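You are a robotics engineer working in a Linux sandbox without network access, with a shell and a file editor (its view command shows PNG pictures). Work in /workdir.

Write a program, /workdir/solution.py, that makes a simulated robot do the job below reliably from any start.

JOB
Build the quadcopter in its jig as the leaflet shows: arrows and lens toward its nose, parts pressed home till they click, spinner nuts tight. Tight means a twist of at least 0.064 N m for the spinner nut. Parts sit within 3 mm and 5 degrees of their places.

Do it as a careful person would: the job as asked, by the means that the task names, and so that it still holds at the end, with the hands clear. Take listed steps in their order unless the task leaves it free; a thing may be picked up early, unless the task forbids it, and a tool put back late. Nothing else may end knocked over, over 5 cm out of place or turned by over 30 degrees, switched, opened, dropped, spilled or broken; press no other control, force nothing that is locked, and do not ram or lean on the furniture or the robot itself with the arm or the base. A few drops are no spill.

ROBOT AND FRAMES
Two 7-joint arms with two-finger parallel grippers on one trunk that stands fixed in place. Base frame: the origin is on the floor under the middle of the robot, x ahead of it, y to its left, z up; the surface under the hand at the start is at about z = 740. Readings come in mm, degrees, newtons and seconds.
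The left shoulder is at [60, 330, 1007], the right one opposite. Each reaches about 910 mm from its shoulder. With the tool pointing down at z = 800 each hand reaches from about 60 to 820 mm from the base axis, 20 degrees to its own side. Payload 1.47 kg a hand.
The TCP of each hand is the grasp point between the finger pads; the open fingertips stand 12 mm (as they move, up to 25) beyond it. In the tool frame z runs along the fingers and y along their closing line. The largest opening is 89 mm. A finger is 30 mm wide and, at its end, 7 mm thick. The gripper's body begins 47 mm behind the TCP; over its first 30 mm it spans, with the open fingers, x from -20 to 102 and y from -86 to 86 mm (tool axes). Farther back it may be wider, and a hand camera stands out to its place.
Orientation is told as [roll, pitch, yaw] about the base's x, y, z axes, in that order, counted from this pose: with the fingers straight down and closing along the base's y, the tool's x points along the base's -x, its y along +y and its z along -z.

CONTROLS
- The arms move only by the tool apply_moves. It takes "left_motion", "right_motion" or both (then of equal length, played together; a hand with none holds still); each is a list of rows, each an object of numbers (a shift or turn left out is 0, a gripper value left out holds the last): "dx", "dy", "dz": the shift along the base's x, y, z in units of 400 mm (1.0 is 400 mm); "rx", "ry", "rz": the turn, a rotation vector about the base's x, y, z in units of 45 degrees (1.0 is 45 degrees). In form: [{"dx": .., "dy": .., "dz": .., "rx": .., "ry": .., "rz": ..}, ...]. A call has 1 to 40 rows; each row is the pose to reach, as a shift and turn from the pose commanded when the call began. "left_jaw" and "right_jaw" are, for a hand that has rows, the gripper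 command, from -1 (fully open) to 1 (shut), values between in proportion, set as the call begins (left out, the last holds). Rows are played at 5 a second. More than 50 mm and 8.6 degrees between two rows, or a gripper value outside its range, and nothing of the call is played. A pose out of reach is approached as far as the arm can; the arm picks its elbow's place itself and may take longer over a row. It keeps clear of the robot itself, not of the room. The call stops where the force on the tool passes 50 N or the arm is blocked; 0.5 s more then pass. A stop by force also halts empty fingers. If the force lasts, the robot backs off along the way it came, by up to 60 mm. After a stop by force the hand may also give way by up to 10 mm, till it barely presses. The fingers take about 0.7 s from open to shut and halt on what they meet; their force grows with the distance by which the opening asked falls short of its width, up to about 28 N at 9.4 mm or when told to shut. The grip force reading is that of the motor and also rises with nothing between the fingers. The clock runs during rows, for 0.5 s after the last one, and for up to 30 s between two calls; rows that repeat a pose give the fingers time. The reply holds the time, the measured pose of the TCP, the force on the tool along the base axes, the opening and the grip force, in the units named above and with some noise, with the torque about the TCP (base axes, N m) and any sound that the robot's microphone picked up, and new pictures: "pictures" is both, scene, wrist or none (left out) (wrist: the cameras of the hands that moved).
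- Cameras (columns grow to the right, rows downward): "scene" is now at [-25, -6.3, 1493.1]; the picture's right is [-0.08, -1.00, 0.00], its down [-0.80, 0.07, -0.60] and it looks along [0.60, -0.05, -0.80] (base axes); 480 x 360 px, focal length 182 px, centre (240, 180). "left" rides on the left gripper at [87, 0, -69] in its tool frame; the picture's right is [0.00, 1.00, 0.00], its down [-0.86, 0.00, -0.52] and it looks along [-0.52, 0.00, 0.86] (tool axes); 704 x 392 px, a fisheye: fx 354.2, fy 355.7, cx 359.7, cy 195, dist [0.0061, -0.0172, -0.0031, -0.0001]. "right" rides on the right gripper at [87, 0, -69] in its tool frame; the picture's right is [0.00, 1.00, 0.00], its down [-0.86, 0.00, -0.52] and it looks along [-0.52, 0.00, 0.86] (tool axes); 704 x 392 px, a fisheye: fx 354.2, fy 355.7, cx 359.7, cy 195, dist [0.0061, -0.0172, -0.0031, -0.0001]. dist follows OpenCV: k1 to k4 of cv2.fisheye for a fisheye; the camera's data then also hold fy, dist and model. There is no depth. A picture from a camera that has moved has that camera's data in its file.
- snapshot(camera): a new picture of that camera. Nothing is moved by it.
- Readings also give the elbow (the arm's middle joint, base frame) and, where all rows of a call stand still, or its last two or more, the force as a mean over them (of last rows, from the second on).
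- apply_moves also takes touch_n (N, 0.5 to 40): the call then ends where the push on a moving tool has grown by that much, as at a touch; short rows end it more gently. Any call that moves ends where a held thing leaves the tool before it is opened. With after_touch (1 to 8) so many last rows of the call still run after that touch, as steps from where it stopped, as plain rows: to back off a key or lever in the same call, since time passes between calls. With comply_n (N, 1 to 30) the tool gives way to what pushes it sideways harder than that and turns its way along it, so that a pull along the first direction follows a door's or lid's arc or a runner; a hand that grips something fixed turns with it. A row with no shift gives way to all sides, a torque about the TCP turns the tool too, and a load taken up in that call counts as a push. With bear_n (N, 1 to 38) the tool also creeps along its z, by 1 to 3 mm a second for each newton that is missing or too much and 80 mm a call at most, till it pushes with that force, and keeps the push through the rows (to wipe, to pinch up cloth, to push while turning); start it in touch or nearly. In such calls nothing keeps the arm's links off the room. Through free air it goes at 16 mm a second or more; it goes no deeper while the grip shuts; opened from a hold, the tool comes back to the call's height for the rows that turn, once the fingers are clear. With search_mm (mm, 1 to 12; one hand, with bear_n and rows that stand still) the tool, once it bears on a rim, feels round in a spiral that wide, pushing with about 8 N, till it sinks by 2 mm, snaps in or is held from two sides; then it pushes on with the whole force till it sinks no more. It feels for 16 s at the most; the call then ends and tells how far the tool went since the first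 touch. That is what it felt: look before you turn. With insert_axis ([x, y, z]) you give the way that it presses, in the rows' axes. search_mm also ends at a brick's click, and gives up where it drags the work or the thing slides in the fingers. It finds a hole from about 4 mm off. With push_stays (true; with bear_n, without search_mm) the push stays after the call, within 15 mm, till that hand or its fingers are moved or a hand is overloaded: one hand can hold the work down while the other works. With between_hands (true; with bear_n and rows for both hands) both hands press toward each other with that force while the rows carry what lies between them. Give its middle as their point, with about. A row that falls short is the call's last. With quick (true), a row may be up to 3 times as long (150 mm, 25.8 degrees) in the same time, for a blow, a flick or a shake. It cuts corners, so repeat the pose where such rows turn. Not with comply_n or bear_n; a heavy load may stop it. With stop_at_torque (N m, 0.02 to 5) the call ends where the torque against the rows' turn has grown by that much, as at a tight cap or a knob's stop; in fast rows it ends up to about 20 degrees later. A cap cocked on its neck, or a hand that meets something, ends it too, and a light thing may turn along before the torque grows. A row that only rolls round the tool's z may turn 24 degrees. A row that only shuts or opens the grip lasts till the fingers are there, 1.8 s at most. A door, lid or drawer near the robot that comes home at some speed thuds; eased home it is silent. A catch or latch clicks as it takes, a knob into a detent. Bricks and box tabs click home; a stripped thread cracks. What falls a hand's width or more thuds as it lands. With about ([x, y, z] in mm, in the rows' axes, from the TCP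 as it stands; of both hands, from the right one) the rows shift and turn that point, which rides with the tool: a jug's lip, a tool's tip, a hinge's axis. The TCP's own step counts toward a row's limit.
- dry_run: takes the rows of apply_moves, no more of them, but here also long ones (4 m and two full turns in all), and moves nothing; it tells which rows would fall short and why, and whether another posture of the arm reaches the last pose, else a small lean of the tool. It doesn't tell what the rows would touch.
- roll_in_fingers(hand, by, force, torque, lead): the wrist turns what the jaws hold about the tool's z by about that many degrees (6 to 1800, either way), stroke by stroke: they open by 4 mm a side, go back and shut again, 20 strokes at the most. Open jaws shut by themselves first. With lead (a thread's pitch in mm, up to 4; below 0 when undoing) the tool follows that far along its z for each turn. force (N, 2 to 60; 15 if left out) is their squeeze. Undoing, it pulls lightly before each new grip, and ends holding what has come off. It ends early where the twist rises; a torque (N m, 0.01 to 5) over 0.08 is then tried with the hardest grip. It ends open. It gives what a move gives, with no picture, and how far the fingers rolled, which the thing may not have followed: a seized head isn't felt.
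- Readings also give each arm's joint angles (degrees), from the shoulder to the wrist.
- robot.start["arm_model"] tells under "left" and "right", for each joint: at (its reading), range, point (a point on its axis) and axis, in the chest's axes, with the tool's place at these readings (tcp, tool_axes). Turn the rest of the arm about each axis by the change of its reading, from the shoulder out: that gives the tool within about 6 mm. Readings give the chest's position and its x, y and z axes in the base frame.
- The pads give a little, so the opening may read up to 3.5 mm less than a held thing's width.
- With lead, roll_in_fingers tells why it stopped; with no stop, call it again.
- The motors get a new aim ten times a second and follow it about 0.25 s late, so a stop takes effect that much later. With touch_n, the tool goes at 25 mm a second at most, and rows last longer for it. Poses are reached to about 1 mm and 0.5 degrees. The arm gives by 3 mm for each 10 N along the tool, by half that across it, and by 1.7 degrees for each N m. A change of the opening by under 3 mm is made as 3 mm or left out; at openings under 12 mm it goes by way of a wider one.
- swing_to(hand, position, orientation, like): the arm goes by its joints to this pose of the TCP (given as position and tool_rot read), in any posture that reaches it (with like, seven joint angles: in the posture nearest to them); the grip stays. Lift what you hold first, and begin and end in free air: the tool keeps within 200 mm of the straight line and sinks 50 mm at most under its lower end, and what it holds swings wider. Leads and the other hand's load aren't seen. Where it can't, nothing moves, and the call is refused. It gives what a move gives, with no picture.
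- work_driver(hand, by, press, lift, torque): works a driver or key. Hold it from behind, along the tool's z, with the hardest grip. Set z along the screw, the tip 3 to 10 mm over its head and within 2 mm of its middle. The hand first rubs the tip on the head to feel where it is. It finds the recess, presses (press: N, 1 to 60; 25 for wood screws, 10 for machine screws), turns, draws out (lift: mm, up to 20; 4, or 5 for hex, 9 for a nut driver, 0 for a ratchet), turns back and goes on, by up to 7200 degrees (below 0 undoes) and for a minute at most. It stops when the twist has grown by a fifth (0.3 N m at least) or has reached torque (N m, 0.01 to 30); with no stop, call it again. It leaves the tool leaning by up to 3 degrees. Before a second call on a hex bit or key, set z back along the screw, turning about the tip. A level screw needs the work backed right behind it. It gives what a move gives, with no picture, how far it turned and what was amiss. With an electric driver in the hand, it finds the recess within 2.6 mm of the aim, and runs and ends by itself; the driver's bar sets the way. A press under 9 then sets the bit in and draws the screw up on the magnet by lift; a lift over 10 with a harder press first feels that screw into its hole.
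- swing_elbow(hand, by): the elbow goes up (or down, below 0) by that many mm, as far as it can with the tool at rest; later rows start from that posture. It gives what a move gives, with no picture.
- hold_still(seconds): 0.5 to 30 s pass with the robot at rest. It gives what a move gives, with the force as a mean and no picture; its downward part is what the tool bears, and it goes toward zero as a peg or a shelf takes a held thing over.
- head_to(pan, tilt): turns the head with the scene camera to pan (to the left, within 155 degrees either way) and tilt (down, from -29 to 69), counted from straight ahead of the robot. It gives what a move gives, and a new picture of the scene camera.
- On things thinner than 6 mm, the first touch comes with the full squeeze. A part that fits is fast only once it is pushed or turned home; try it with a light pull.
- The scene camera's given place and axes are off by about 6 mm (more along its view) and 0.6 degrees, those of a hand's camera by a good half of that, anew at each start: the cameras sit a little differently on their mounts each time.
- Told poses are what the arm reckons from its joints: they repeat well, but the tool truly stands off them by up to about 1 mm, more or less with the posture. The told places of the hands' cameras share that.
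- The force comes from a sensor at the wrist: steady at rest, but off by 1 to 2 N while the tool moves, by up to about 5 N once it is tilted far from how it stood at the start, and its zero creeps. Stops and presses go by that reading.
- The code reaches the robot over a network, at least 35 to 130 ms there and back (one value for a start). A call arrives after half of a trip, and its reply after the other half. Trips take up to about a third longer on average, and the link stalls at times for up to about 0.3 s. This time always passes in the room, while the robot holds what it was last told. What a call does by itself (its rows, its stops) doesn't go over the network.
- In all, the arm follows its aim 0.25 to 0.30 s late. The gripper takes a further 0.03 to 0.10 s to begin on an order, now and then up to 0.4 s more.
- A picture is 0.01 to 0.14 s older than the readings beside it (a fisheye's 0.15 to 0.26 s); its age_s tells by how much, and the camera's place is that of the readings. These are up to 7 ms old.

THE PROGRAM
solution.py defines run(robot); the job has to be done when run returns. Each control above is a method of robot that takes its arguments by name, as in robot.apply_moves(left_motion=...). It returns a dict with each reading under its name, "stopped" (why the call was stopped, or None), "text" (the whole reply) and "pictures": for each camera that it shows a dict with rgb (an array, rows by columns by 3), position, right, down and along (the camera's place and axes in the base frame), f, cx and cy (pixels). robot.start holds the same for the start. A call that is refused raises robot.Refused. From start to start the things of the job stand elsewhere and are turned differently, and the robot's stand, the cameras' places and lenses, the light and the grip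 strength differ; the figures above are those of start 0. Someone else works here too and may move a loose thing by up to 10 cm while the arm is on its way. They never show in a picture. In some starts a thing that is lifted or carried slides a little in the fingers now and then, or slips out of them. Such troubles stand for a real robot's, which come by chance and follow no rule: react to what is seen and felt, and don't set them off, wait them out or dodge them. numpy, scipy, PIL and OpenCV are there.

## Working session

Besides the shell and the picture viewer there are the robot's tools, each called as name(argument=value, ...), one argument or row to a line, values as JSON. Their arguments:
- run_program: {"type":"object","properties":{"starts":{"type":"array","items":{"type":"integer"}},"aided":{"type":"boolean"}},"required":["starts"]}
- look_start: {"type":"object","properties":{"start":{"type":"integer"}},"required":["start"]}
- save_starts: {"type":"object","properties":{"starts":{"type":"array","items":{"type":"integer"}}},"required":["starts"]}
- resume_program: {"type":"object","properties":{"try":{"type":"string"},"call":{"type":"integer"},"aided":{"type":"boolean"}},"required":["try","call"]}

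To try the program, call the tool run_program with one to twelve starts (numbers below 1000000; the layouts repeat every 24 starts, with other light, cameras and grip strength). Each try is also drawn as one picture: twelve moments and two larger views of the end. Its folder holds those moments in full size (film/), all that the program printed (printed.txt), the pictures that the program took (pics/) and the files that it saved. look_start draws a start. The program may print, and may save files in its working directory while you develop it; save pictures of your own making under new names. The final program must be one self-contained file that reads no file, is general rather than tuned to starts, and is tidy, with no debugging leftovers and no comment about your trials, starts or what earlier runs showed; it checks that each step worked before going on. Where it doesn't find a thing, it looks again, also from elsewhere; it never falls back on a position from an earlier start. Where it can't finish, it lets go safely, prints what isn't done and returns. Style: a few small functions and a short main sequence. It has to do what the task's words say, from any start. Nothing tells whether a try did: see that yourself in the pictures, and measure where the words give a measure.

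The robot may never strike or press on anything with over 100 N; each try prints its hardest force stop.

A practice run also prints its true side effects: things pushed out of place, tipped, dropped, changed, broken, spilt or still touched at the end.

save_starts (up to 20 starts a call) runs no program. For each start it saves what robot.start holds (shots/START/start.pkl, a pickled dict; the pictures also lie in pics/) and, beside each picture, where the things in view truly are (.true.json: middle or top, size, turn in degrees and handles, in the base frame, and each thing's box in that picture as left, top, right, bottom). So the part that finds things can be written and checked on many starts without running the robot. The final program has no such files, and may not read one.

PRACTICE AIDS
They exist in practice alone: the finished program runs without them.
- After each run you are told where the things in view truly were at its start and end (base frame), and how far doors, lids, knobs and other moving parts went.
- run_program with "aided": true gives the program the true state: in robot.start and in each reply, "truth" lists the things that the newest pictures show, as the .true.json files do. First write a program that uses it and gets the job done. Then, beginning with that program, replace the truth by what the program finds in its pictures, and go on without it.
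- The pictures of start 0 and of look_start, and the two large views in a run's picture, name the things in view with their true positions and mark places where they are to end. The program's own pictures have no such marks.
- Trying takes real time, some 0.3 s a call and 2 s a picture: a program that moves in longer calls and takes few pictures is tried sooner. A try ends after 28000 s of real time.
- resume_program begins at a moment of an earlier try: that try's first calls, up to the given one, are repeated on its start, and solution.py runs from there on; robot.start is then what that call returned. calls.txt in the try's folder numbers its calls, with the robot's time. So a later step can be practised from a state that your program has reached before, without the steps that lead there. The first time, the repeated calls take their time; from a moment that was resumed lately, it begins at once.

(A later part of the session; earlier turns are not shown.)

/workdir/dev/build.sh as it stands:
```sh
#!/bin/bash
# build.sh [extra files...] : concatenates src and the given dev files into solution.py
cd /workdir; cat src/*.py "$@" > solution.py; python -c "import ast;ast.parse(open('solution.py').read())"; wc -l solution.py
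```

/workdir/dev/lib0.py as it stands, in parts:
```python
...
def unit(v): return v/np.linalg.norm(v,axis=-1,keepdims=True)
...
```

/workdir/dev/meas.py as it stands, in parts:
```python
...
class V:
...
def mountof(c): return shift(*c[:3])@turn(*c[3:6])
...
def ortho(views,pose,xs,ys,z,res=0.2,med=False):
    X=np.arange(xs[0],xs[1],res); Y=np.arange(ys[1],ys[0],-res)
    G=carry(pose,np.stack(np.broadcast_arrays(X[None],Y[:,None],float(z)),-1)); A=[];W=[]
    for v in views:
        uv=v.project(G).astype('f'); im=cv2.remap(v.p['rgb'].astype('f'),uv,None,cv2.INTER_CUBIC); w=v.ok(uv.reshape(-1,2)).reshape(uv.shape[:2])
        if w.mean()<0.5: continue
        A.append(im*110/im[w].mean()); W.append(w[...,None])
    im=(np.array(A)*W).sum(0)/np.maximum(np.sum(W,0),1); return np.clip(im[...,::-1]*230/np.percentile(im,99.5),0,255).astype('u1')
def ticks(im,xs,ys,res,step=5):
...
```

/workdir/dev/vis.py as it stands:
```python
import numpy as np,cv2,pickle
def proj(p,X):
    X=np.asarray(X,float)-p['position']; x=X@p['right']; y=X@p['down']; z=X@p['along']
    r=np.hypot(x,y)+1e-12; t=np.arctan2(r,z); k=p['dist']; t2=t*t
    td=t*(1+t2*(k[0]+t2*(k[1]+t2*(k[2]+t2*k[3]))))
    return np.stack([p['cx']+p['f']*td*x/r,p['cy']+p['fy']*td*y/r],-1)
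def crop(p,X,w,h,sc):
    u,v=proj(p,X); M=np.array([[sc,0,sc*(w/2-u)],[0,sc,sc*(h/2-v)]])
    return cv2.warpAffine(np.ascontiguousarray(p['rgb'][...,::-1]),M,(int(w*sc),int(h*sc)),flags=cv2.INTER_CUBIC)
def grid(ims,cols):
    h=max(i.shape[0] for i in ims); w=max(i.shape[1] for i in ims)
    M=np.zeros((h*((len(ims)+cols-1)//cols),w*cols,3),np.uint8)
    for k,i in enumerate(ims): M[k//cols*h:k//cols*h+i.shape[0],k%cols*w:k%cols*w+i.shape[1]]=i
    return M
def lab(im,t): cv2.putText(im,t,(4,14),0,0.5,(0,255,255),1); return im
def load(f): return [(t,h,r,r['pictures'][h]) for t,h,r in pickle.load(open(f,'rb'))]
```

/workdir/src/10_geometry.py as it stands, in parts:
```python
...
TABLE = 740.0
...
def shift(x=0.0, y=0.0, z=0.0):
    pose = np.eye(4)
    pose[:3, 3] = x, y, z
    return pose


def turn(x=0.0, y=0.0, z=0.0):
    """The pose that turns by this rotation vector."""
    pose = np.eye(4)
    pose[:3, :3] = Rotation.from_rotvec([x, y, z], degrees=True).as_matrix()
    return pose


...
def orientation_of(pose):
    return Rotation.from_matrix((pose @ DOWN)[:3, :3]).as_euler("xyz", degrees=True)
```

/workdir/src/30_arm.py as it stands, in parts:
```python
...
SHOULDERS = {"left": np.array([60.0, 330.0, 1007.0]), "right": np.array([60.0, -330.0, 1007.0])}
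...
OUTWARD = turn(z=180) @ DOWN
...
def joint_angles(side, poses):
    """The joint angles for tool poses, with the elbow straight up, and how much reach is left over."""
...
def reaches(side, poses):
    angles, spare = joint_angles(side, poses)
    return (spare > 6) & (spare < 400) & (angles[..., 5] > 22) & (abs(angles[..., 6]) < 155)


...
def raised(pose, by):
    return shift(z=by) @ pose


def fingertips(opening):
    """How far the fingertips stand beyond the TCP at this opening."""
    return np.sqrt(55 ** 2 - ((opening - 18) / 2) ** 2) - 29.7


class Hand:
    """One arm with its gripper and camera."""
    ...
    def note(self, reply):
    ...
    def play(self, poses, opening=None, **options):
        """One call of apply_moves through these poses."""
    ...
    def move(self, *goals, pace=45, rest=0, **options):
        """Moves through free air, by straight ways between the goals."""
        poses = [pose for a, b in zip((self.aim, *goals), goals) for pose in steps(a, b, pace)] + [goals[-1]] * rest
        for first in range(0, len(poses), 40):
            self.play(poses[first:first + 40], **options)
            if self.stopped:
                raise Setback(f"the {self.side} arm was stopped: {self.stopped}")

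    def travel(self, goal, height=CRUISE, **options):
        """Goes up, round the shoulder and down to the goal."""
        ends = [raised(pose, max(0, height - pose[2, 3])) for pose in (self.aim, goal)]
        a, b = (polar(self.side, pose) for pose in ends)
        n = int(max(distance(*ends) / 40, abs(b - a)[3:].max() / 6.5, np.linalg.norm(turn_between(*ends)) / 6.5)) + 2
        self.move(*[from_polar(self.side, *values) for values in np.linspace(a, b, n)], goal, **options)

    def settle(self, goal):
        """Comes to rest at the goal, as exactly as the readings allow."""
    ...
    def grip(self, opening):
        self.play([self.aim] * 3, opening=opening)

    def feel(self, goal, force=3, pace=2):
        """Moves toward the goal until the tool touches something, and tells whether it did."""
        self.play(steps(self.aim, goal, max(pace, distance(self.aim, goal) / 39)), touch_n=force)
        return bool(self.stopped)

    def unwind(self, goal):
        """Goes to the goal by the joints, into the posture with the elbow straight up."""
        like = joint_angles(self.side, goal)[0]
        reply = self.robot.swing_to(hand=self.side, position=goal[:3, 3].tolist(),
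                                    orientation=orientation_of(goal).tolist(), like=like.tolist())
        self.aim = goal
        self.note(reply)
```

View /workdir/v/a.png

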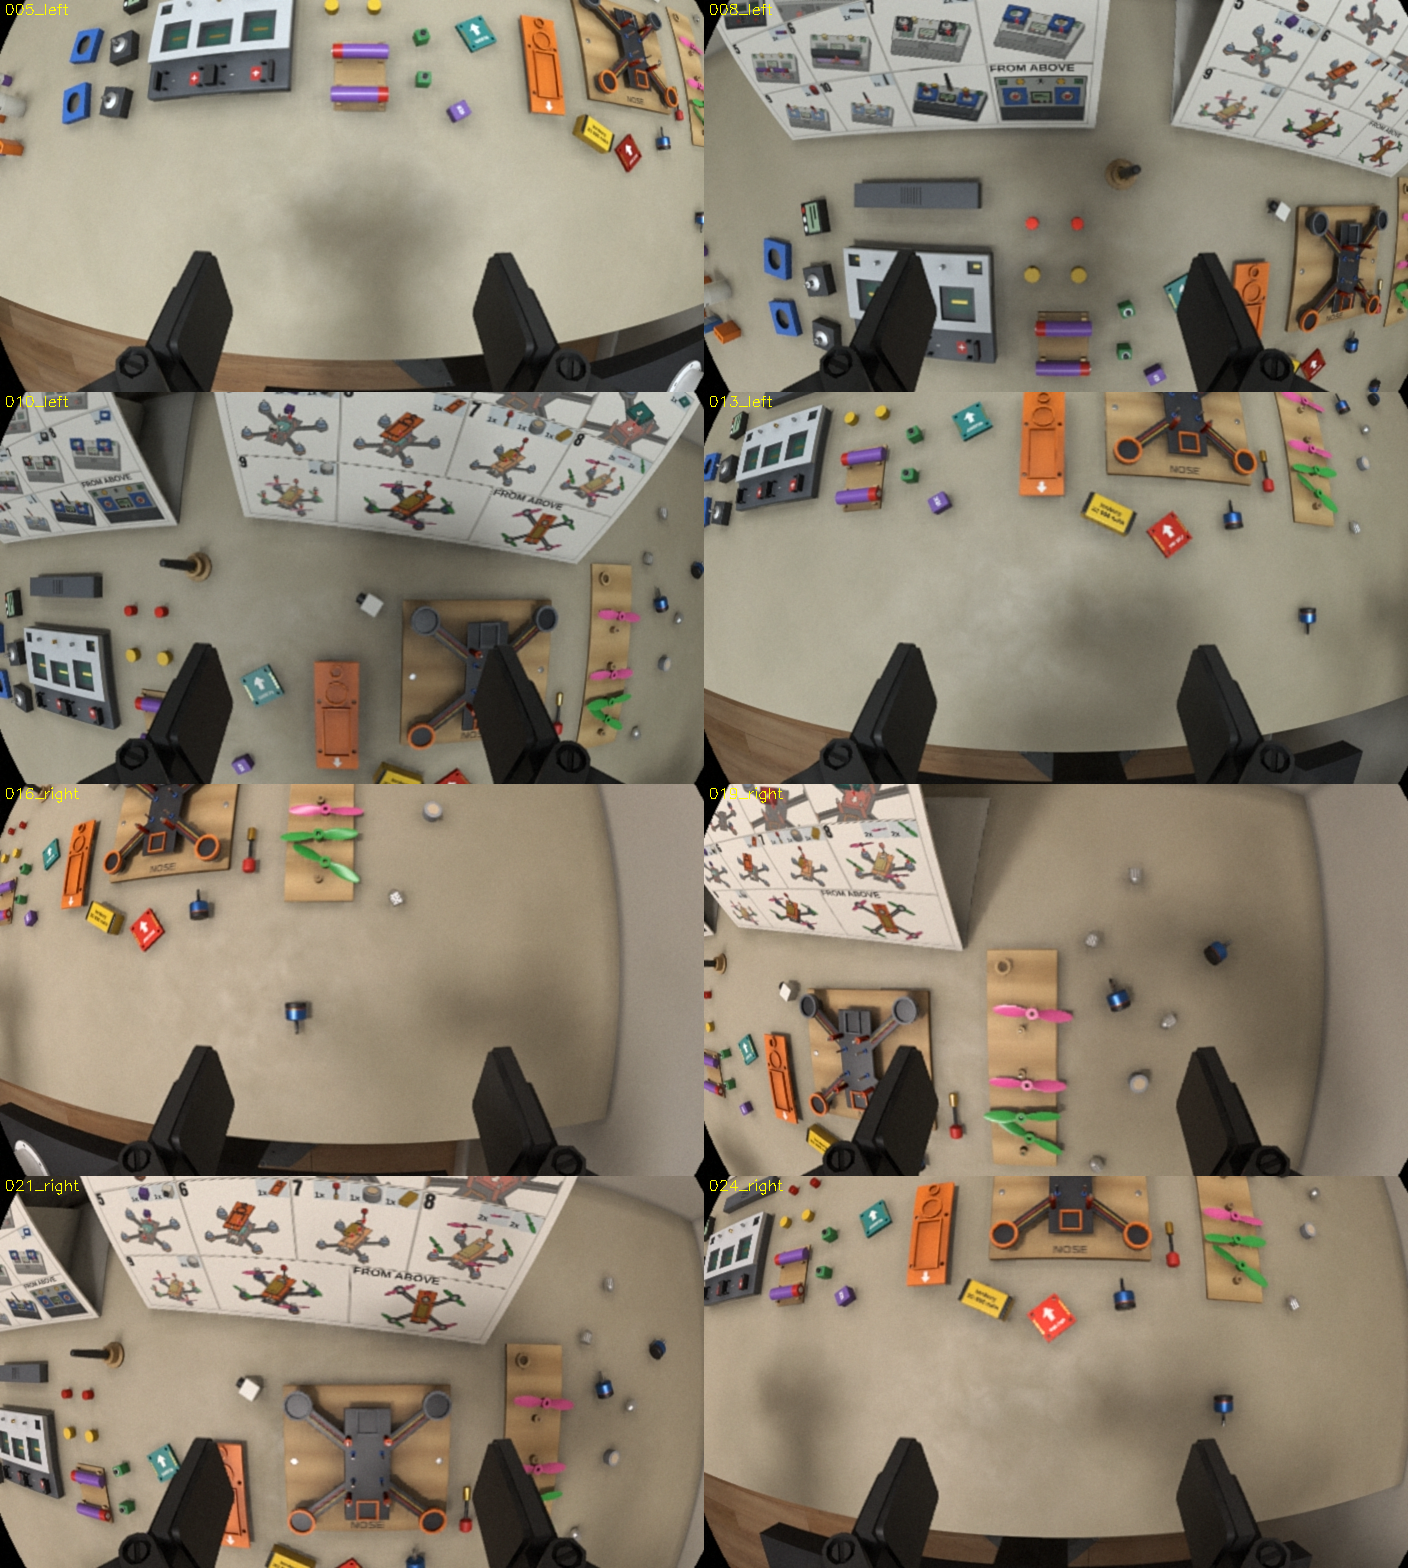

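```bash
cd /workdir; tail -3 runs/008_start1/calls.txt; cat > dev/xlib.py <<'E'

import pickle, time
np.set_printoptions(precision=2,suppress=True,linewidth=200)
LOG=[]
def overhead(x,y,z,yaw=0,tilt=31):
    return shift(x,y,TABLE+z)@turn(z=yaw)@turn(y=-tilt)@OUTWARD@shift(-86.7,0,68.8)
def show(h,tag):
    ex=[l for l in h.text.split('\n') if not l.startswith(('left','right','clock','chest','head','stopped'))]
    print(tag,h.pose[:3,3].round(1),orientation_of(h.pose).round(1),'F',h.force,'M',h.moment,'w',h.opening,(h.stopped or '')[:150],ex or '',h.text.split('\n')[0][7:12])
def snap(h,tag=''):
    r=h.robot.snapshot(camera=h.side); LOG.append((tag,h.side,h.pose,h.opening,r['pictures'][h.side],r.get('truth'))); return r.get('truth')
def truth(h,name,near,tag=''):
    T=[t for t in snap(h,tag or name) if name in t['name']]
    if not T: print('no truth',name); return None
    t=min(T,key=lambda t:np.linalg.norm(np.array(t['centre'][:2])-near[:2])); print('   truth',t['name'],t['centre'],t['yaw'],t['tilt']); return t
def trav(h,goal,height=930,**k):
    h.move(raised(h.aim,max(0,height-h.aim[2,3])))
    try: h.unwind(raised(goal,max(0,height-goal[2,3])))
    except h.robot.Refused as e: print('refused',e); h.travel(goal)
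    h.move(goal,**k)
def top(x,z,yaw,lean,w):
    return shift(x,0,z)@turn(z=yaw)@turn(y=-lean)@OUTWARD@shift(z=-fingertips(w))
def best(h,poses):
    c=[]
    for k,P in enumerate(poses):
        if all(reaches(h.side,p) for p in P): c.append((max(abs(joint_angles(h.side,p)[0][6]) for p in P),k))
    return min(c)[1]
def pick(h,T,w):
    trav(h,T@shift(z=-60),opening=w+12,rest=2); snap(h,'pre'); h.move(T@shift(z=-15)); h.settle(T@shift(z=-4)); h.feel(T,force=5); h.grip(0); show(h,'gripped'); snap(h,'grip'); h.move(raised(h.aim,30),pace=15)
def press(h,f,rows=8,**k):
    h.play([h.aim]*rows,bear_n=f,**k); show(h,f'press {f} {k}')
E
cat > dev/x1.py <<'E'
def run(robot):
    L,R=Hand(robot,'left'),Hand(robot,'right'); J=shift(664.7,-30.4,740)@turn(z=180)
    trav(R,overhead(520,-330,330))
    h=L
    for name,near,seat,w,tz,gx,yaws in (('flight',(412,143),shift(0,0,39),40,1,0,(0,180)),('receiver',(593,260),shift(-50,0,28),18,8,-4,(0,180)),('nose cam',(740,131),shift(50,0,28),19,9,4,(0,180)),('deck',(616,140),shift(-12,0,53.5),50,-1,0,(0,180))):
        trav(h,overhead(near[0],near[1]+20,260),rest=2); t=truth(h,name,np.array(near))
        if t is None: t=dict(centre=[615.7,139.6,0],yaw=-90)
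        P=shift(*t['centre'][:2],750 if name=='deck' else 740)@turn(z=t['yaw']-90)
        if 'cam' in name: P=P@shift(-4)
        for lean in (0,8,15,-8,-15,25,-25):
            G=[top(gx,tz+15.5*np.sin(np.radians(abs(lean))),y,lean,w) for y in yaws]
            try: g=G[best(h,[(P@g,J@seat@g) for g in G])]; break
            except ValueError: pass
        else: print('none'); continue
        print('==',name,lean)
        pick(h,P@g,w); Q=J@seat@g
        trav(h,raised(Q,35),rest=2); snap(h,'hover'); h.settle(raised(Q,16 if name in('flight','deck') else 9)); h.feel(raised(Q,-2)); show(h,'touch'); print('   want',Q[:3,3])
        for f in (8,14,20):
            press(h,f,comply_n=2,insert_axis=[0,0,-1])
        h.grip(w+8); show(h,'open'); h.move(raised(h.aim,60),rest=2); show(h,'up'); truth(h,name,Q[:2,3])
    pickle.dump(LOG,open('log.pkl','wb'))
E
dev/build.sh dev/xlib.py dev/x1.py
```

```text
121 186.9 s apply_moves
122 188.0 s hold_still
123 188.1 s snapshot
390 solution.py
```

resume_program(
  try="008_start1",
  call=123,
  aided=true,
)

```text
start 1: the program crashed; ended at 213 s after 21 calls; force stops 0; side effects: none; picture: runs/010_start1/film.png
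truly, at the start (base frame, mm): green propeller middle [579.0, -243.0, 753.0], turned -102.0 degrees; pink propeller middle [686.0, -240.0, 750.0], turned -105.0 degrees; green propeller middle [632.0, -215.0, 750.0], turned -91.0 degrees; pink propeller middle [710.0, -235.0, 760.0], turned -85.0 degrees; speed controller middle [691.0, 248.0, 744.0], turned -160.0 degrees; brushless motor middle [452.0, -98.0, 752.0], turned 166.0 degrees; spinner nut middle [479.0, -322.0, 748.0], turned -116.0 degrees; brushless motor middle [768.0, -407.0, 752.0], turned -64.0 degrees; spinner nut middle [487.0, -185.0, 748.0], turned -100.0 degrees; brushless motor middle [766.0, -157.0, 752.0], turned -141.0 degrees; spinner nut middle [787.0, -335.0, 748.0], turned -20.0 degrees; brushless motor middle [705.0, -390.0, 752.0], turned 1.0 degrees; spinner nut middle [751.0, -283.0, 748.0], turned -80.0 degrees; flight controller middle [412.0, 143.0, 744.0], turned 38.0 degrees; nose camera middle [740.0, 131.0, 750.0], turned -131.0 degrees; radio receiver middle [593.0, 260.0, 749.0], turned -70.0 degrees
truly, at the end (base frame, mm): green propeller middle [579.0, -243.0, 753.0], turned -102.0 degrees; pink propeller middle [686.0, -240.0, 750.0], turned -105.0 degrees; green propeller middle [632.0, -215.0, 750.0], turned -91.0 degrees; pink propeller middle [710.0, -235.0, 760.0], turned -85.0 degrees; speed controller middle [666.0, -30.0, 775.0], turned -90.0 degrees; brushless motor middle [599.0, -104.0, 786.0], turned 130.0 degrees; brushless motor middle [768.0, -407.0, 752.0], turned -64.0 degrees; spinner nut middle [487.0, -185.0, 748.0], turned -100.0 degrees; brushless motor middle [766.0, -157.0, 752.0], turned -141.0 degrees; spinner nut middle [787.0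, -335.0, 748.0], turned -20.0 degrees; brushless motor middle [705.0, -390.0, 752.0], turned 1.0 degrees; spinner nut middle [751.0, -283.0, 748.0], turned -80.0 degrees; flight controller middle [418.0, 140.0, 745.0], turned 1.0 degrees; nose camera middle [740.0, 131.0, 750.0], turned -131.0 degrees; radio receiver middle [593.0, 260.0, 749.0], turned -70.0 degrees; top deck middle [616.0, 140.0, 755.0], turned -90.0 degrees
   truth flight controller [412.0, 143.0, 744.0] 38.0 0
== flight 0
gripped [412.9 142.7 765.9] [  0.1   0.1 127.9] F [-0.7  0.1  2.6] M [ 0.02  0.05 -0.01] w 40.0   210.3
Traceback (most recent call last):
  File "solution.py", line 386, in run
    trav(h,raised(Q,35),rest=2); snap(h,'hover'); h.settle(raised(Q,16 if name in('flight','deck') else 9)); h.feel(raised(Q,-2)); show(h,'touch'); print('   want',Q[:3,3])
    ~~~~^^^^^^^^^^^^^^^^^^^^^^^
  File "solution.py", line 355, in trav
    h.move(raised(h.aim,max(0,height-h.aim[2,3])))
    ~~~~~~^^^^^^^^^^^^^^^^^^^^^^^^^^^^^^^^^^^^^^^^
  File "solution.py", line 306, in move
    raise Setback(f"the {self.side} arm was stopped: {self.stopped}")
<run_path>.Setback: the left arm was stopped: stopped in row 3 (left hand): the held thing left the tool; the commanded pose is now the measured one
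```

```bash
cd /workdir; python - <<'E'
s=open('dev/x1.py').read()
head,body=s.split("        trav(h,overhead(near[0]",1)
body="        trav(h,overhead(near[0]"+body
body,tail=body.rsplit("    pickle.dump",1)
body=''.join('      '+l+'\n' for l in body.splitlines())
s=head+"        for attempt in range(3):\n            try:\n"+body+"              break\n            except Setback as e: print(e); h.grip(89)\n    pickle.dump"+tail
open('dev/x1.py','w').write(s)
E
dev/build.sh dev/xlib.py dev/x1.py
```

```text
394 solution.py
```

resume_program(
  try="008_start1",
  call=123,
  aided=true,
)

```text
start 1: the program ran to its end; ended at 334 s after 113 calls; force stops 0; side effects: none; picture: runs/011_start1/film.png
truly, at the start (base frame, mm): green propeller middle [579.0, -243.0, 753.0], turned -102.0 degrees; pink propeller middle [686.0, -240.0, 750.0], turned -105.0 degrees; green propeller middle [632.0, -215.0, 750.0], turned -91.0 degrees; pink propeller middle [710.0, -235.0, 760.0], turned -85.0 degrees; speed controller middle [691.0, 248.0, 744.0], turned -160.0 degrees; brushless motor middle [452.0, -98.0, 752.0], turned 166.0 degrees; spinner nut middle [479.0, -322.0, 748.0], turned -116.0 degrees; brushless motor middle [768.0, -407.0, 752.0], turned -64.0 degrees; spinner nut middle [487.0, -185.0, 748.0], turned -100.0 degrees; brushless motor middle [766.0, -157.0, 752.0], turned -141.0 degrees; spinner nut middle [787.0, -335.0, 748.0], turned -20.0 degrees; brushless motor middle [705.0, -390.0, 752.0], turned 1.0 degrees; spinner nut middle [751.0, -283.0, 748.0], turned -80.0 degrees; flight controller middle [412.0, 143.0, 744.0], turned 38.0 degrees; nose camera middle [740.0, 131.0, 750.0], turned -131.0 degrees; radio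 receiver middle [593.0, 260.0, 749.0], turned -70.0 degrees
truly, at the end (base frame, mm): green propeller middle [579.0, -243.0, 753.0], turned -102.0 degrees; pink propeller middle [686.0, -240.0, 750.0], turned -105.0 degrees; green propeller middle [632.0, -215.0, 750.0], turned -91.0 degrees; pink propeller middle [710.0, -235.0, 760.0], turned -85.0 degrees; speed controller middle [666.0, -30.0, 775.0], turned -90.0 degrees; brushless motor middle [599.0, -104.0, 786.0], turned 130.0 degrees; brushless motor middle [768.0, -407.0, 752.0], turned -64.0 degrees; spinner nut middle [487.0, -185.0, 748.0], turned -100.0 degrees; brushless motor middle [766.0, -157.0, 752.0], turned -141.0 degrees; spinner nut middle [787.0, -335.0, 748.0], turned -20.0 degrees; brushless motor middle [705.0, -390.0, 752.0], turned 1.0 degrees; spinner nut middle [751.0, -283.0, 748.0], turned -80.0 degrees; flight controller middle [665.0, -30.0, 783.0], turned -90.0 degrees; nose camera middle [611.0, -30.0, 779.0], turned -90.0 degrees; radio receiver middle [593.0, 260.0, 749.0], turned -70.0 degrees; top deck middle [676.0, -30.0, 799.0], turned -90.0 degrees
 -0.3 -0.1] M [0.02 0.01 0.01] w 47.9   234.8
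   truth flight controller [665.0, -30.0, 783.0] -90.0 0
   truth radio receiver [593.0, 260.0, 749.0] -70.0 0
none
   truth radio receiver [593.0, 260.0, 749.0] -70.0 0
none
   truth radio receiver [593.0, 260.0, 749.0] -70.0 0
none
   truth nose camera [740.0, 131.0, 750.0] -131.0 0
== nose cam 0
refused it found no way there; nothing moved
gripped [740.3 131.4 774.2] [  0.1  -0.  139. ] F [ 0.  -0.2  0.2] M [0.04 0.   0.02] w 18.8   266.2
touch [611.3 -30.6 803.8] [  0.    0.  179.8] F [ 0.1 -0.2  0.7] M [0.04 0.02 0.01] w 18.8 stopped in row 6 (left hand): the force on the tool changed by as much as was asked; the commanded pose now lies on the row's line, as far along as th  280.3
   want [610.7 -30.4 802.3]
press 8 {'comply_n': 2, 'insert_axis': [0, 0, -1]} [611.5 -30.6 803.6] [  0.2   0.3 179.8] F [-1.7  0.4  8.1] M [0.07 0.03 0.02] w 18.8   282.5
press 14 {'comply_n': 2, 'insert_axis': [0, 0, -1]} [611.3 -30.5 803.4] [  0.4   0.7 179.8] F [-1.4  0.3 13.5] M [0.07 0.01 0.01] w 18.8   284.8
press 20 {'comply_n': 2, 'insert_axis': [0, 0, -1]} [611.1 -30.  802.3] [  0.2   0.4 179.9] F [-0.6  0.8 19.2] M [0.13 0.13 0.  ] w 18.8  ['heard: snap'] 287.0
open [611.8 -29.8 802.4] [  0.2   0.3 179.9] F [ 0.  -0.2  0.2] M [0.04 0.   0.01] w 26.9   288.8
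up [606.6 -26.9 846. ] [ -0.2  -0.5 179.9] F [-0.1 -0.3  0.2] M [ 0.04 -0.01  0.  ] w 26.9   290.2
   truth nose camera [611.0, -30.0, 779.0] -90.0 0
   truth top deck [616.0, 140.0, 755.0] -90.0 0
== deck 0
gripped [616.2 139.9 771.6] [  0.2   0.1 180. ] F [ 0.  -0.5  0.4] M [0.06 0.03 0.01] w 50.1   308.9
refused it found no way there; nothing moved
touch [676.5 -30.1 816.2] [   0.     0.1 -180. ] F [ 0.  -0.3  1.5] M [0.04 0.01 0.01] w 50.1   323.9
   want [676.7  -30.4  815.42]
press 8 {'comply_n': 2, 'insert_axis': [0, 0, -1]} [676.6 -30.3 816.1] [   0.1    0.2 -179.9] F [-0.3  0.3  7.4] M [0.08 0.12 0.  ] w 50.1   326.1
press 14 {'comply_n': 2, 'insert_axis': [0, 0, -1]} [676.7 -30.2 816. ] [   0.3    0.4 -179.9] F [-0.1 -0.1 12.2] M [0.09 0.2  0.  ] w 50.1   328.3
press 20 {'comply_n': 2, 'insert_axis': [0, 0, -1]} [676.5 -29.9 814.8] [  0.3   0.5 180. ] F [ 0.5 -0.9 18. ] M [0.18 0.14 0.01] w 50.1  ['heard: snap'] 330.5
open [676.3 -29.8 814.8] [  0.2   0.5 180. ] F [ 0.  -0.4  0.3] M [0.05 0.01 0.02] w 58.0   332.8
up [672.7 -28.4 857.8] [ -0.2  -0.1 180. ] F [ 0.  -0.3  0. ] M [0.03 0.01 0.02] w 58.0   334.2
   truth top deck [676.0, -30.0, 799.0] -90.0 0
```

```bash
cd /workdir; head -20 runs/011_start1/printed.txt | cut -c1-260; grep -o "the commanded pose now lies.*" runs/011_start1/calls.txt | head -1; sed -n '130,140p' runs/011_start1/calls.txt | cut -c1-300
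```

```text
   truth flight controller [412.0, 143.0, 744.0] 38.0 0
== flight 0
gripped [412.3 142.9 765. ] [  0.    0.1 127.9] F [-0.2 -0.4  0.1] M [ 0.04 -0.02  0.01] w 40.0   210.5
touch [664.3 -30.6 809.8] [-0.1 -0.   0.1] F [ 0.  -0.3  0.7] M [0.05 0.01 0.  ] w 40.0 stopped in row 9 (left hand): the force on the tool changed by as much as was asked; the commanded pose now lies on the row's line, as far along as th  224.9
   want [664.7  -30.4  804.19]
press 8 {'comply_n': 2, 'insert_axis': [0, 0, -1]} [664.6 -30.7 809.6] [-0.2 -0.3  0.2] F [-1.5  1.4  7.8] M [0.09 0.05 0.02] w 40.0   227.1
press 14 {'comply_n': 2, 'insert_axis': [0, 0, -1]} [664.6 -30.6 809.5] [-0.4 -0.7  0.2] F [-1.1  1.1 13.4] M [0.08 0.07 0.01] w 40.0   229.3
press 20 {'comply_n': 2, 'insert_axis': [0, 0, -1]} [664.3 -29.7 808.3] [-0.5 -0.9  0.1] F [-2.8  1.6 19.9] M [0.17 0.13 0.02] w 40.0  ['heard: snap'] 231.6
open [664.8 -30.1 808. ] [-0.5 -0.9  0.1] F [-0.2 -0.2  0. ] M [ 0.03 -0.01  0.02] w 47.9   233.4
up [660.  -27.8 850.8] [0.1 0.1 0.1] F [ 0.  -0.3 -0.1] M [0.02 0.01 0.01] w 47.9   234.8
   truth flight controller [665.0, -30.0, 783.0] -90.0 0
   truth radio receiver [593.0, 260.0, 749.0] -70.0 0
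none
   truth radio receiver [593.0, 260.0, 749.0] -70.0 0
none
   truth radio receiver [593.0, 260.0, 749.0] -70.0 0
none
   truth nose camera [740.0, 131.0, 750.0] -131.0 0
== nose cam 0
refused it found no way there; nothing moved
130 197.6 s snapshot
131 198.4 s apply_moves
132 200.9 s swing_to
133 202.5 s apply_moves
134 202.6 s snapshot
135 203.6 s apply_moves
136 204.8 s apply_moves
137 205.8 s apply_moves
138 206.8 s apply_moves
139 207.9 s apply_moves
140 209.1 s apply_moves
```

```bash
cd /workdir; python - <<'E'
exec(open('/workdir/solution.py').read())
J=shift(664.7,-30.4,740)@turn(z=180); P=shift(593,260,740)@turn(z=-160)
for lean in (0,8,15,25):
    g=top(-4,10,180,lean,18); print(lean,joint_angles('left',P@g),joint_angles('left',J@shift(-50,0,28)@g))
L=pickle.load(open('runs/011_start1/log.pkl','rb')); print([l[0] for l in L])
import sys; sys.path.insert(0,'dev'); from vis import *
ims=[lab(np.ascontiguousarray(l[4]['rgb'][120:392,200:520,::-1]),l[0]) for l in L if l[0] in('pre','grip','hover')]
cv2.imwrite('v/a.png',cv2.resize(grid(ims,3),None,fx=1.4,fy=1.4))
E
```

```text
0 (array([  7.29,  29.01,  -0.  , 111.63,   0.  ,  39.36,  27.29]), np.float64(183.45135196937974)) (array([28.68, 76.19, -0.  , 22.91,  0.  , 80.9 , 28.68]), np.float64(-27.3985322322078))
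8 (array([  8.18,  25.66,  -0.  , 119.67,  -8.09,  27.85,  35.11]), np.float64(216.0375791361048)) (array([29.95, 68.83, -0.  , 38.07, -4.35, 66.22, 31.47]), np.float64(5.629834258468236))
15 (array([  7.93,  23.87,  -0.  , 125.21, -22.  ,  18.88,  48.03]), np.float64(239.7274643226625)) (array([ 30.78,  58.31,  -0.  ,  59.49, -10.01,  49.66,  36.43]), np.float64(32.560245380553965))
25 (array([  5.49,  23.44,  -0.  , 127.2 , -58.41,  12.33,  86.09]), np.float64(248.43916565412525)) (array([ 31.33,  51.82,  -0.  ,  75.04, -23.37,  33.64,  48.67]), np.float64(65.5200075118646))
['flight', 'pre', 'grip', 'hover', 'flight', 'receiver', 'receiver', 'receiver', 'nose cam', 'pre', 'grip', 'hover', 'nose cam', 'deck', 'pre', 'grip', 'hover', 'deck']
```

View /workdir/v/a.png

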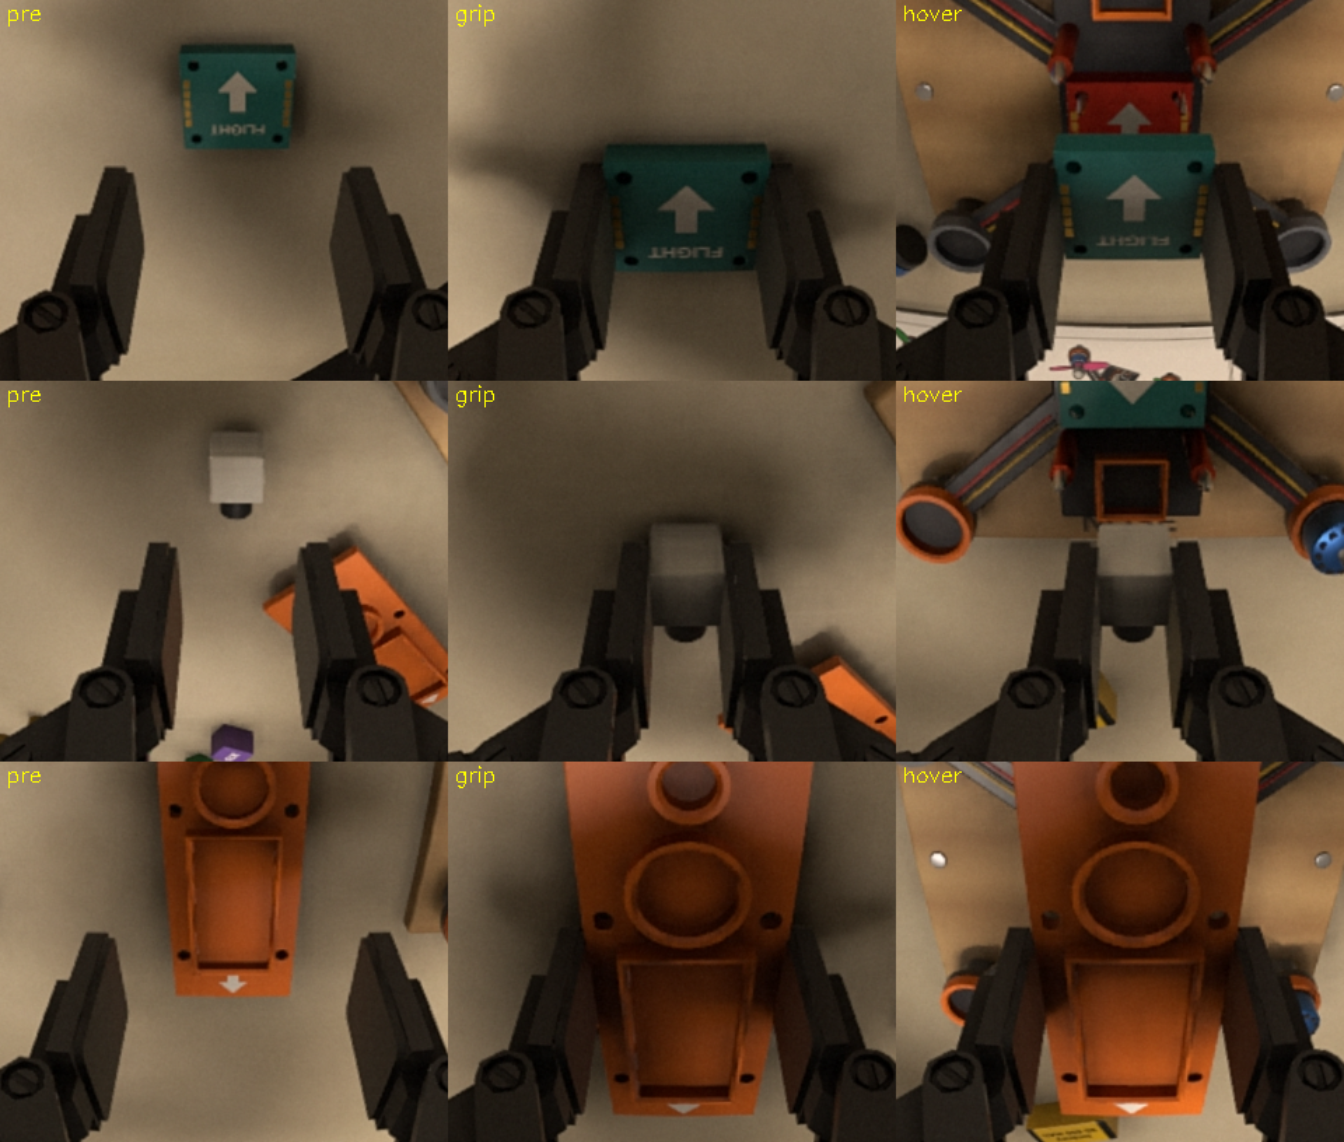

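```bash
cd /workdir; python - <<'E'
import pickle
L=pickle.load(open('runs/005_start1/ex1.pkl','rb')); S=set()
for t,h,r in L:
    for x in r.get('truth',[]):
        if any(k in x['name'] for k in('batt','puck','anten','GPS')): S.add(str({k:v for k,v in x.items() if k!='box'}))
print('\n'.join(S))
E
tail -2 runs/011_start1/calls.txt
```

```text
{'name': 'video antenna', 'centre': [733.0, -335.0, 747.0], 'size': [16.0, 16.0, 58.0], 'yaw': -103.0, 'tilt': 86, 'foot_top_z': [736.0, 758.0]}
{'name': 'navigation puck', 'centre': [597.0, -333.0, 748.0], 'size': [22.0, 22.0, 16.0], 'yaw': 173.0, 'tilt': 0, 'foot_top_z': [740.0, 756.0]}
{'name': 'drone battery', 'centre': [457.0, 9.0, 751.0], 'size': [28.0, 58.0, 22.0], 'yaw': 20.0, 'tilt': 0, 'foot_top_z': [740.0, 762.0]}
233 334.2 s apply_moves
234 334.3 s snapshot
```

```bash
cd /workdir; python - <<'E'
exec(open('dev/meas.py').read())
D=load('runs/005_start1/ex1.pkl'); cal=pickle.load(open('dev/cal1.pkl','rb')); print(cal)
print([(t,h) for t,h,r,p in D])
M={'left':mountof([-1.78,-0.61,-9.06,-0.21,-0.77,0.03]),'right':mountof([-4.5,4.87,3.72,-0.08,0.12,-0.09])}
ims=[]
for tag,c,z in (('ant',(733,-335),747),('prop1',(579,-243),753),('prop2',(632,-215),752),('prop3',(700,-238),756)):
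    vs=[V(p,M[h]) for t,h,r,p in D if t.startswith(tag)][:1]
    xs=(c[0]-55,c[0]+55); ys=(c[1]-55,c[1]+55)
    ims.append(ticks(ortho(vs,np.eye(4),xs,ys,z,0.25),xs,ys,0.25,10))
cv2.imwrite('v/a.png',grid(ims,4))
E
```

```text
{'l': [-1.78, -0.61, -9.06, -0.21, -0.77, 0.03], 'r': array([-4.5 ,  4.87,  3.72, -0.08,  0.12, -0.09]), 'jig': array([664.5 , -30.18])}
[('jig_-90', 'left'), ('jig_180', 'left'), ('jig_90', 'left'), ('deck_0', 'left'), ('deck_-90', 'left'), ('deck_180', 'left'), ('deck_90', 'left'), ('fc_0', 'left'), ('fc_-90', 'left'), ('fc_180', 'left'), ('esc_-90', 'left'), ('esc_180', 'left'), ('rx_-90', 'left'), ('rx_180', 'left'), ('rx_90', 'left'), ('cam_180', 'left'), ('cam_-130', 'left'), ('bat_0', 'left'), ('bat_-90', 'left'), ('bat_180', 'left'), ('bat_90', 'left'), ('jig_-90', 'right'), ('jig_180', 'right'), ('jig_130', 'right'), ('motor_0', 'right'), ('motor_-90', 'right'), ('motor_180', 'right'), ('motor_90', 'right'), ('nut_40', 'right'), ('nut_-50', 'right'), ('nut_130', 'right'), ('nut_-140', 'right'), ('prop1_40', 'right'), ('prop1_-50', 'right'), ('prop1_130', 'right'), ('prop1_-140', 'right'), ('prop2_-90', 'right'), ('prop2_180', 'right'), ('prop2_90', 'right'), ('prop3_-90', 'right'), ('prop3_180', 'right'), ('prop3_90', 'right'), ('puck_-90', 'right'), ('puck_180', 'right'), ('puck_90', 'right'), ('ant_-90', 'right'), ('ant_180', 'right'), ('ant_90', 'right')]
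```

View /workdir/v/a.png

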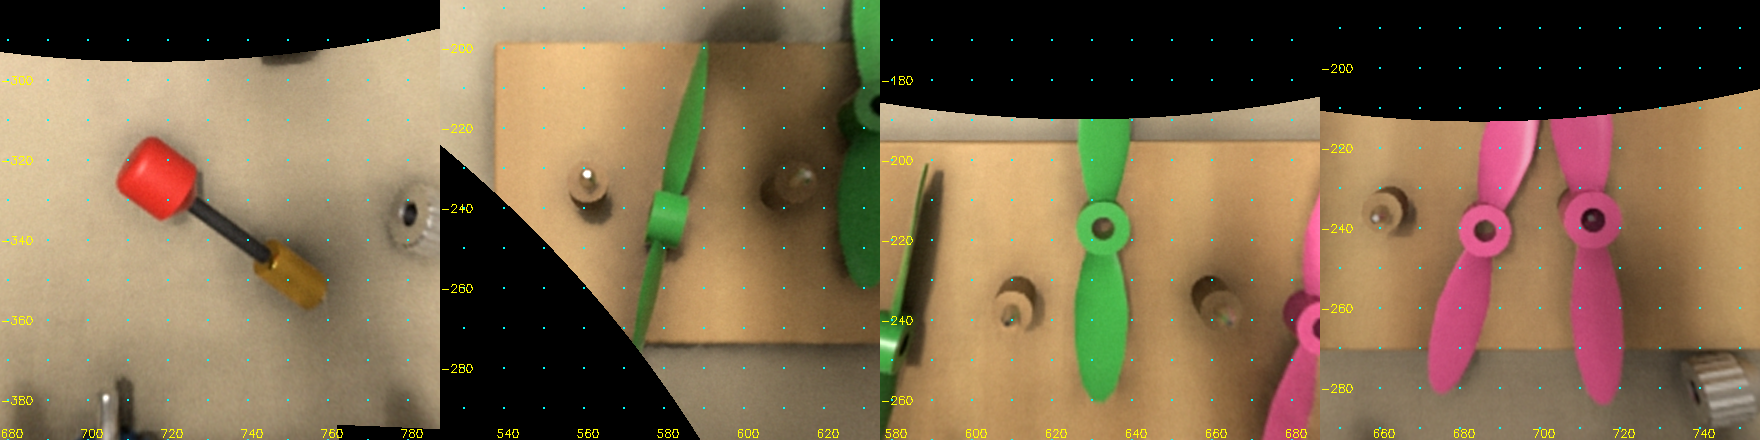

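```bash
cd /workdir; cat >> dev/xlib.py <<'E'
def trav(h,goal,height=900,**k):
    def above(p):
        p=raised(p,max(0,height-p[2,3])); v=unit((p[:3,3]-SHOULDERS[h.side])*[1,1,0])
        return shift(*-v*max(0,12-joint_angles(h.side,p)[1]))@p
    h.move(raised(h.aim,25),above(h.aim))
    try: h.unwind(above(goal))
    except h.robot.Refused as e: print('refused',e); h.travel(goal)
    h.move(goal,**k)
def retry(f,h):
    for k in range(3):
        try: return f()
        except Setback as e: print(e); h.grip(60)
E
cat > dev/x2.py <<'E'
def run(robot):
    L,R=Hand(robot,'left'),Hand(robot,'right'); J=shift(664.7,-30.4,740)@turn(z=180)
    trav(L,overhead(520,330,330)); h=R
    def prop(near,dest,w=7):
        trav(h,overhead(near[0],near[1],260),rest=2); t=truth(h,'pink',np.array(near))
        P=shift(*t['centre'][:2],t['centre'][2]-4)@turn(z=t['yaw'])
        G=[top(0,0.8,y,0,13) for y in (0,180)]; g=G[best(h,[(P@g,) for g in G])]
        pick(h,P@g,w); D=[dest@turn(z=y)@g for y in (0,180)]; return D[best(h,[(d,) for d in D])]
    def a():
        Q=prop((710,-235),shift(420,-330,740)@turn(z=90)); trav(h,raised(Q,5)); h.feel(raised(Q,-2)); h.grip(25)
    retry(a,h)
    def b():
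        Q=prop((686,-240),J@shift(66,74,48)@turn(z=138))
        trav(h,raised(Q,35),rest=2); snap(h,'hover'); h.settle(raised(Q,19)); h.feel(raised(Q,-2)); show(h,'touch'); print('   want',Q[:3,3])
        for f in (6,10,14,18,22):
            press(h,f,comply_n=2,insert_axis=[0,0,-1])
            if 'snap' in h.text: break
        press(h,1,comply_n=1,insert_axis=[0,0,-1])
        h.grip(21); show(h,'open'); h.move(raised(h.aim,60),rest=2); show(h,'up'); truth(h,'pink',Q[:2,3])
    retry(b,h)
    def c():
        trav(h,overhead(400,-220,260,tilt=10),rest=2); t=truth(h,'nut',np.array((380,-220)))
        g=top(0,3,0,0,16); pick(h,shift(*t['centre'][:2],740)@turn(z=60)@g,16)
        Q=J@shift(66,74,56)@turn(z=180)@g
        trav(h,raised(Q,30),rest=2); snap(h,'hover'); h.settle(raised(Q,11)); h.feel(raised(Q,-2)); show(h,'touch'); print('   want',Q[:3,3])
    retry(c,h)
    pickle.dump(LOG,open('log.pkl','wb'))
E
dev/build.sh dev/xlib.py dev/x2.py
```

```text
408 solution.py
```

resume_program(
  try="011_start1",
  call=234,
  aided=true,
)

```text
start 1: the program ran to its end; ended at 449 s after 86 calls; force stops 0; side effects: quad nut0 is still touched; picture: runs/012_start1/film.png
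truly, at the start (base frame, mm): green propeller middle [579.0, -243.0, 753.0], turned -102.0 degrees; pink propeller middle [686.0, -240.0, 750.0], turned -105.0 degrees; green propeller middle [632.0, -215.0, 750.0], turned -91.0 degrees; pink propeller middle [710.0, -235.0, 760.0], turned -85.0 degrees; speed controller middle [691.0, 248.0, 744.0], turned -160.0 degrees; brushless motor middle [452.0, -98.0, 752.0], turned 166.0 degrees; spinner nut middle [479.0, -322.0, 748.0], turned -116.0 degrees; brushless motor middle [768.0, -407.0, 752.0], turned -64.0 degrees; spinner nut middle [487.0, -185.0, 748.0], turned -100.0 degrees; brushless motor middle [766.0, -157.0, 752.0], turned -141.0 degrees; spinner nut middle [787.0, -335.0, 748.0], turned -20.0 degrees; brushless motor middle [705.0, -390.0, 752.0], turned 1.0 degrees; spinner nut middle [751.0, -283.0, 748.0], turned -80.0 degrees; flight controller middle [412.0, 143.0, 744.0], turned 38.0 degrees; nose camera middle [740.0, 131.0, 750.0], turned -131.0 degrees; radio receiver middle [593.0, 260.0, 749.0], turned -70.0 degrees
truly, at the end (base frame, mm): green propeller middle [579.0, -243.0, 753.0], turned -102.0 degrees; pink propeller middle [598.0, -104.0, 792.0], turned 138.0 degrees; green propeller middle [632.0, -215.0, 750.0], turned -91.0 degrees; pink propeller middle [420.0, -330.0, 744.0], turned -90.0 degrees; speed controller middle [665.0, -30.0, 775.0], turned -90.0 degrees; brushless motor middle [599.0, -104.0, 786.0], turned 130.0 degrees; spinner nut middle [599.0, -104.0, 809.0], turned 59.0 degrees; spinner nut middle [487.0, -185.0, 748.0], turned -100.0 degrees; brushless motor middle [766.0, -157.0, 752.0], turned -141.0 degrees; spinner nut middle [787.0, -335.0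, 748.0], turned -20.0 degrees; brushless motor middle [705.0, -390.0, 752.0], turned 1.0 degrees; spinner nut middle [751.0, -283.0, 748.0], turned -80.0 degrees; flight controller middle [665.0, -30.0, 783.0], turned -90.0 degrees; nose camera middle [611.0, -30.0, 779.0], turned -90.0 degrees; radio receiver middle [593.0, 260.0, 749.0], turned -70.0 degrees; top deck middle [676.0, -30.0, 799.0], turned -90.0 degrees
   truth pink propeller [710.0, -235.0, 760.0] -85.0 0
gripped [ 710.2 -234.8  782.4] [  0.1   0.1 -85.1] F [-0.9 -0.2 -0.1] M [ 0.04 -0.13  0.02] w 12.9   359.4
   truth pink propeller [686.0, -240.0, 750.0] -105.0 180
gripped [ 686.3 -240.   772.9] [  -0.2   -0.2 -104.9] F [-0.6  0.1  2.2] M [ 0.01 -0.13  0.01] w 12.9   387.7
touch [ 598.8 -104.3  815.1] [  0.   -0.  138.3] F [-0.8  0.   0.6] M [ 0.02 -0.14  0.02] w 12.9 stopped in row 11 (right hand): the force on the tool changed by as much as was asked; the commanded pose now lies on the row's line, as far along as   402.6
   want [ 598.7  -104.4   814.04]
press 6 {'comply_n': 2, 'insert_axis': [0, 0, -1]} [ 599.2 -104.1  815. ] [ -0.3   0.1 138.3] F [-1.7  0.   5.8] M [ 0.03 -0.1   0.02] w 12.9   404.8
press 10 {'comply_n': 2, 'insert_axis': [0, 0, -1]} [ 599.2 -104.1  815. ] [ -0.4   0.2 138.3] F [-2.4 -0.9 10. ] M [ 0.01 -0.08  0.02] w 12.9   407.0
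press 14 {'comply_n': 2, 'insert_axis': [0, 0, -1]} [ 599.2 -104.1  814.9] [ -0.7   0.3 138.3] F [-2.1 -0.4 13.5] M [ 0.03 -0.09  0.01] w 12.9   409.2
press 18 {'comply_n': 2, 'insert_axis': [0, 0, -1]} [ 599.3 -104.   814.9] [ -0.8   0.4 138.3] F [-2.7 -1.3 17.7] M [ 0.02 -0.08  0.02] w 12.9   411.5
press 22 {'comply_n': 2, 'insert_axis': [0, 0, -1]} [ 599.4 -104.2  812.7] [ -1.    0.5 138.3] F [-2.9 -0.7 21. ] M [-0.02 -0.1   0.01] w 12.9   413.7
press 1 {'comply_n': 1, 'insert_axis': [0, 0, -1]} [ 598.1 -104.6  812.5] [ -0.5   0.3 137.8] F [-1.  -0.4  2.9] M [ 0.04 -0.15  0.01] w 12.9   415.9
open [ 597.3 -104.9  812.2] [ -0.5   0.3 137.8] F [-0.8 -0.1  0.3] M [ 0.02 -0.11  0.02] w 20.7   417.3
up [ 597.7 -105.   872.6] [ -0.6   0.3 137.8] F [-0.8 -0.1  0. ] M [ 0.02 -0.11  0.01] w 20.7   418.7
   truth pink propeller [598.0, -104.0, 792.0] 138.0 180
   truth spinner nut [380.0, -220.0, 750.0] 119.0 0
gripped [ 379.4 -220.   768.5] [   0.1   -0.  -119.9] F [-0.6 -0.2  0.3] M [ 0.04 -0.08  0.01] w 15.1   436.1
touch [ 598.7 -104.4  827.8] [  0.    0.2 180. ] F [-0.7 -0.3  0.7] M [ 0.04 -0.15  0.03] w 15.1 stopped in row 6 (right hand): the force on the tool changed by as much as was asked; the commanded pose now lies on the row's line, as far along as t  448.5
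   want [ 598.7  -104.4   824.29]
```

```bash
cd /workdir; tail -1 runs/012_start1/calls.txt; python - <<'E'
s=open('dev/x2.py').read()
s=s.replace("    retry(a,h)\n","").replace("prop((686,-240)","prop((710,-235)")
s=s.replace("    trav(L,overhead(520,330,330)); h=R\n","""    h=R
    if robot.start['clock']>400:
        for k in range(6):
            r=robot.roll_in_fingers(hand='right',by=360,force=15,torque=0.07,lead=1.0); h.note(r); show(h,'roll'); truth(h,'nut',np.array((599,-104)))
        pickle.dump(LOG,open('log.pkl','wb')); return
    trav(L,overhead(520,330,330))
""")
open('dev/x2.py','w').write(s)
E
dev/build.sh dev/xlib.py dev/x2.py
```

```text
320 448.5 s apply_moves
412 solution.py
```

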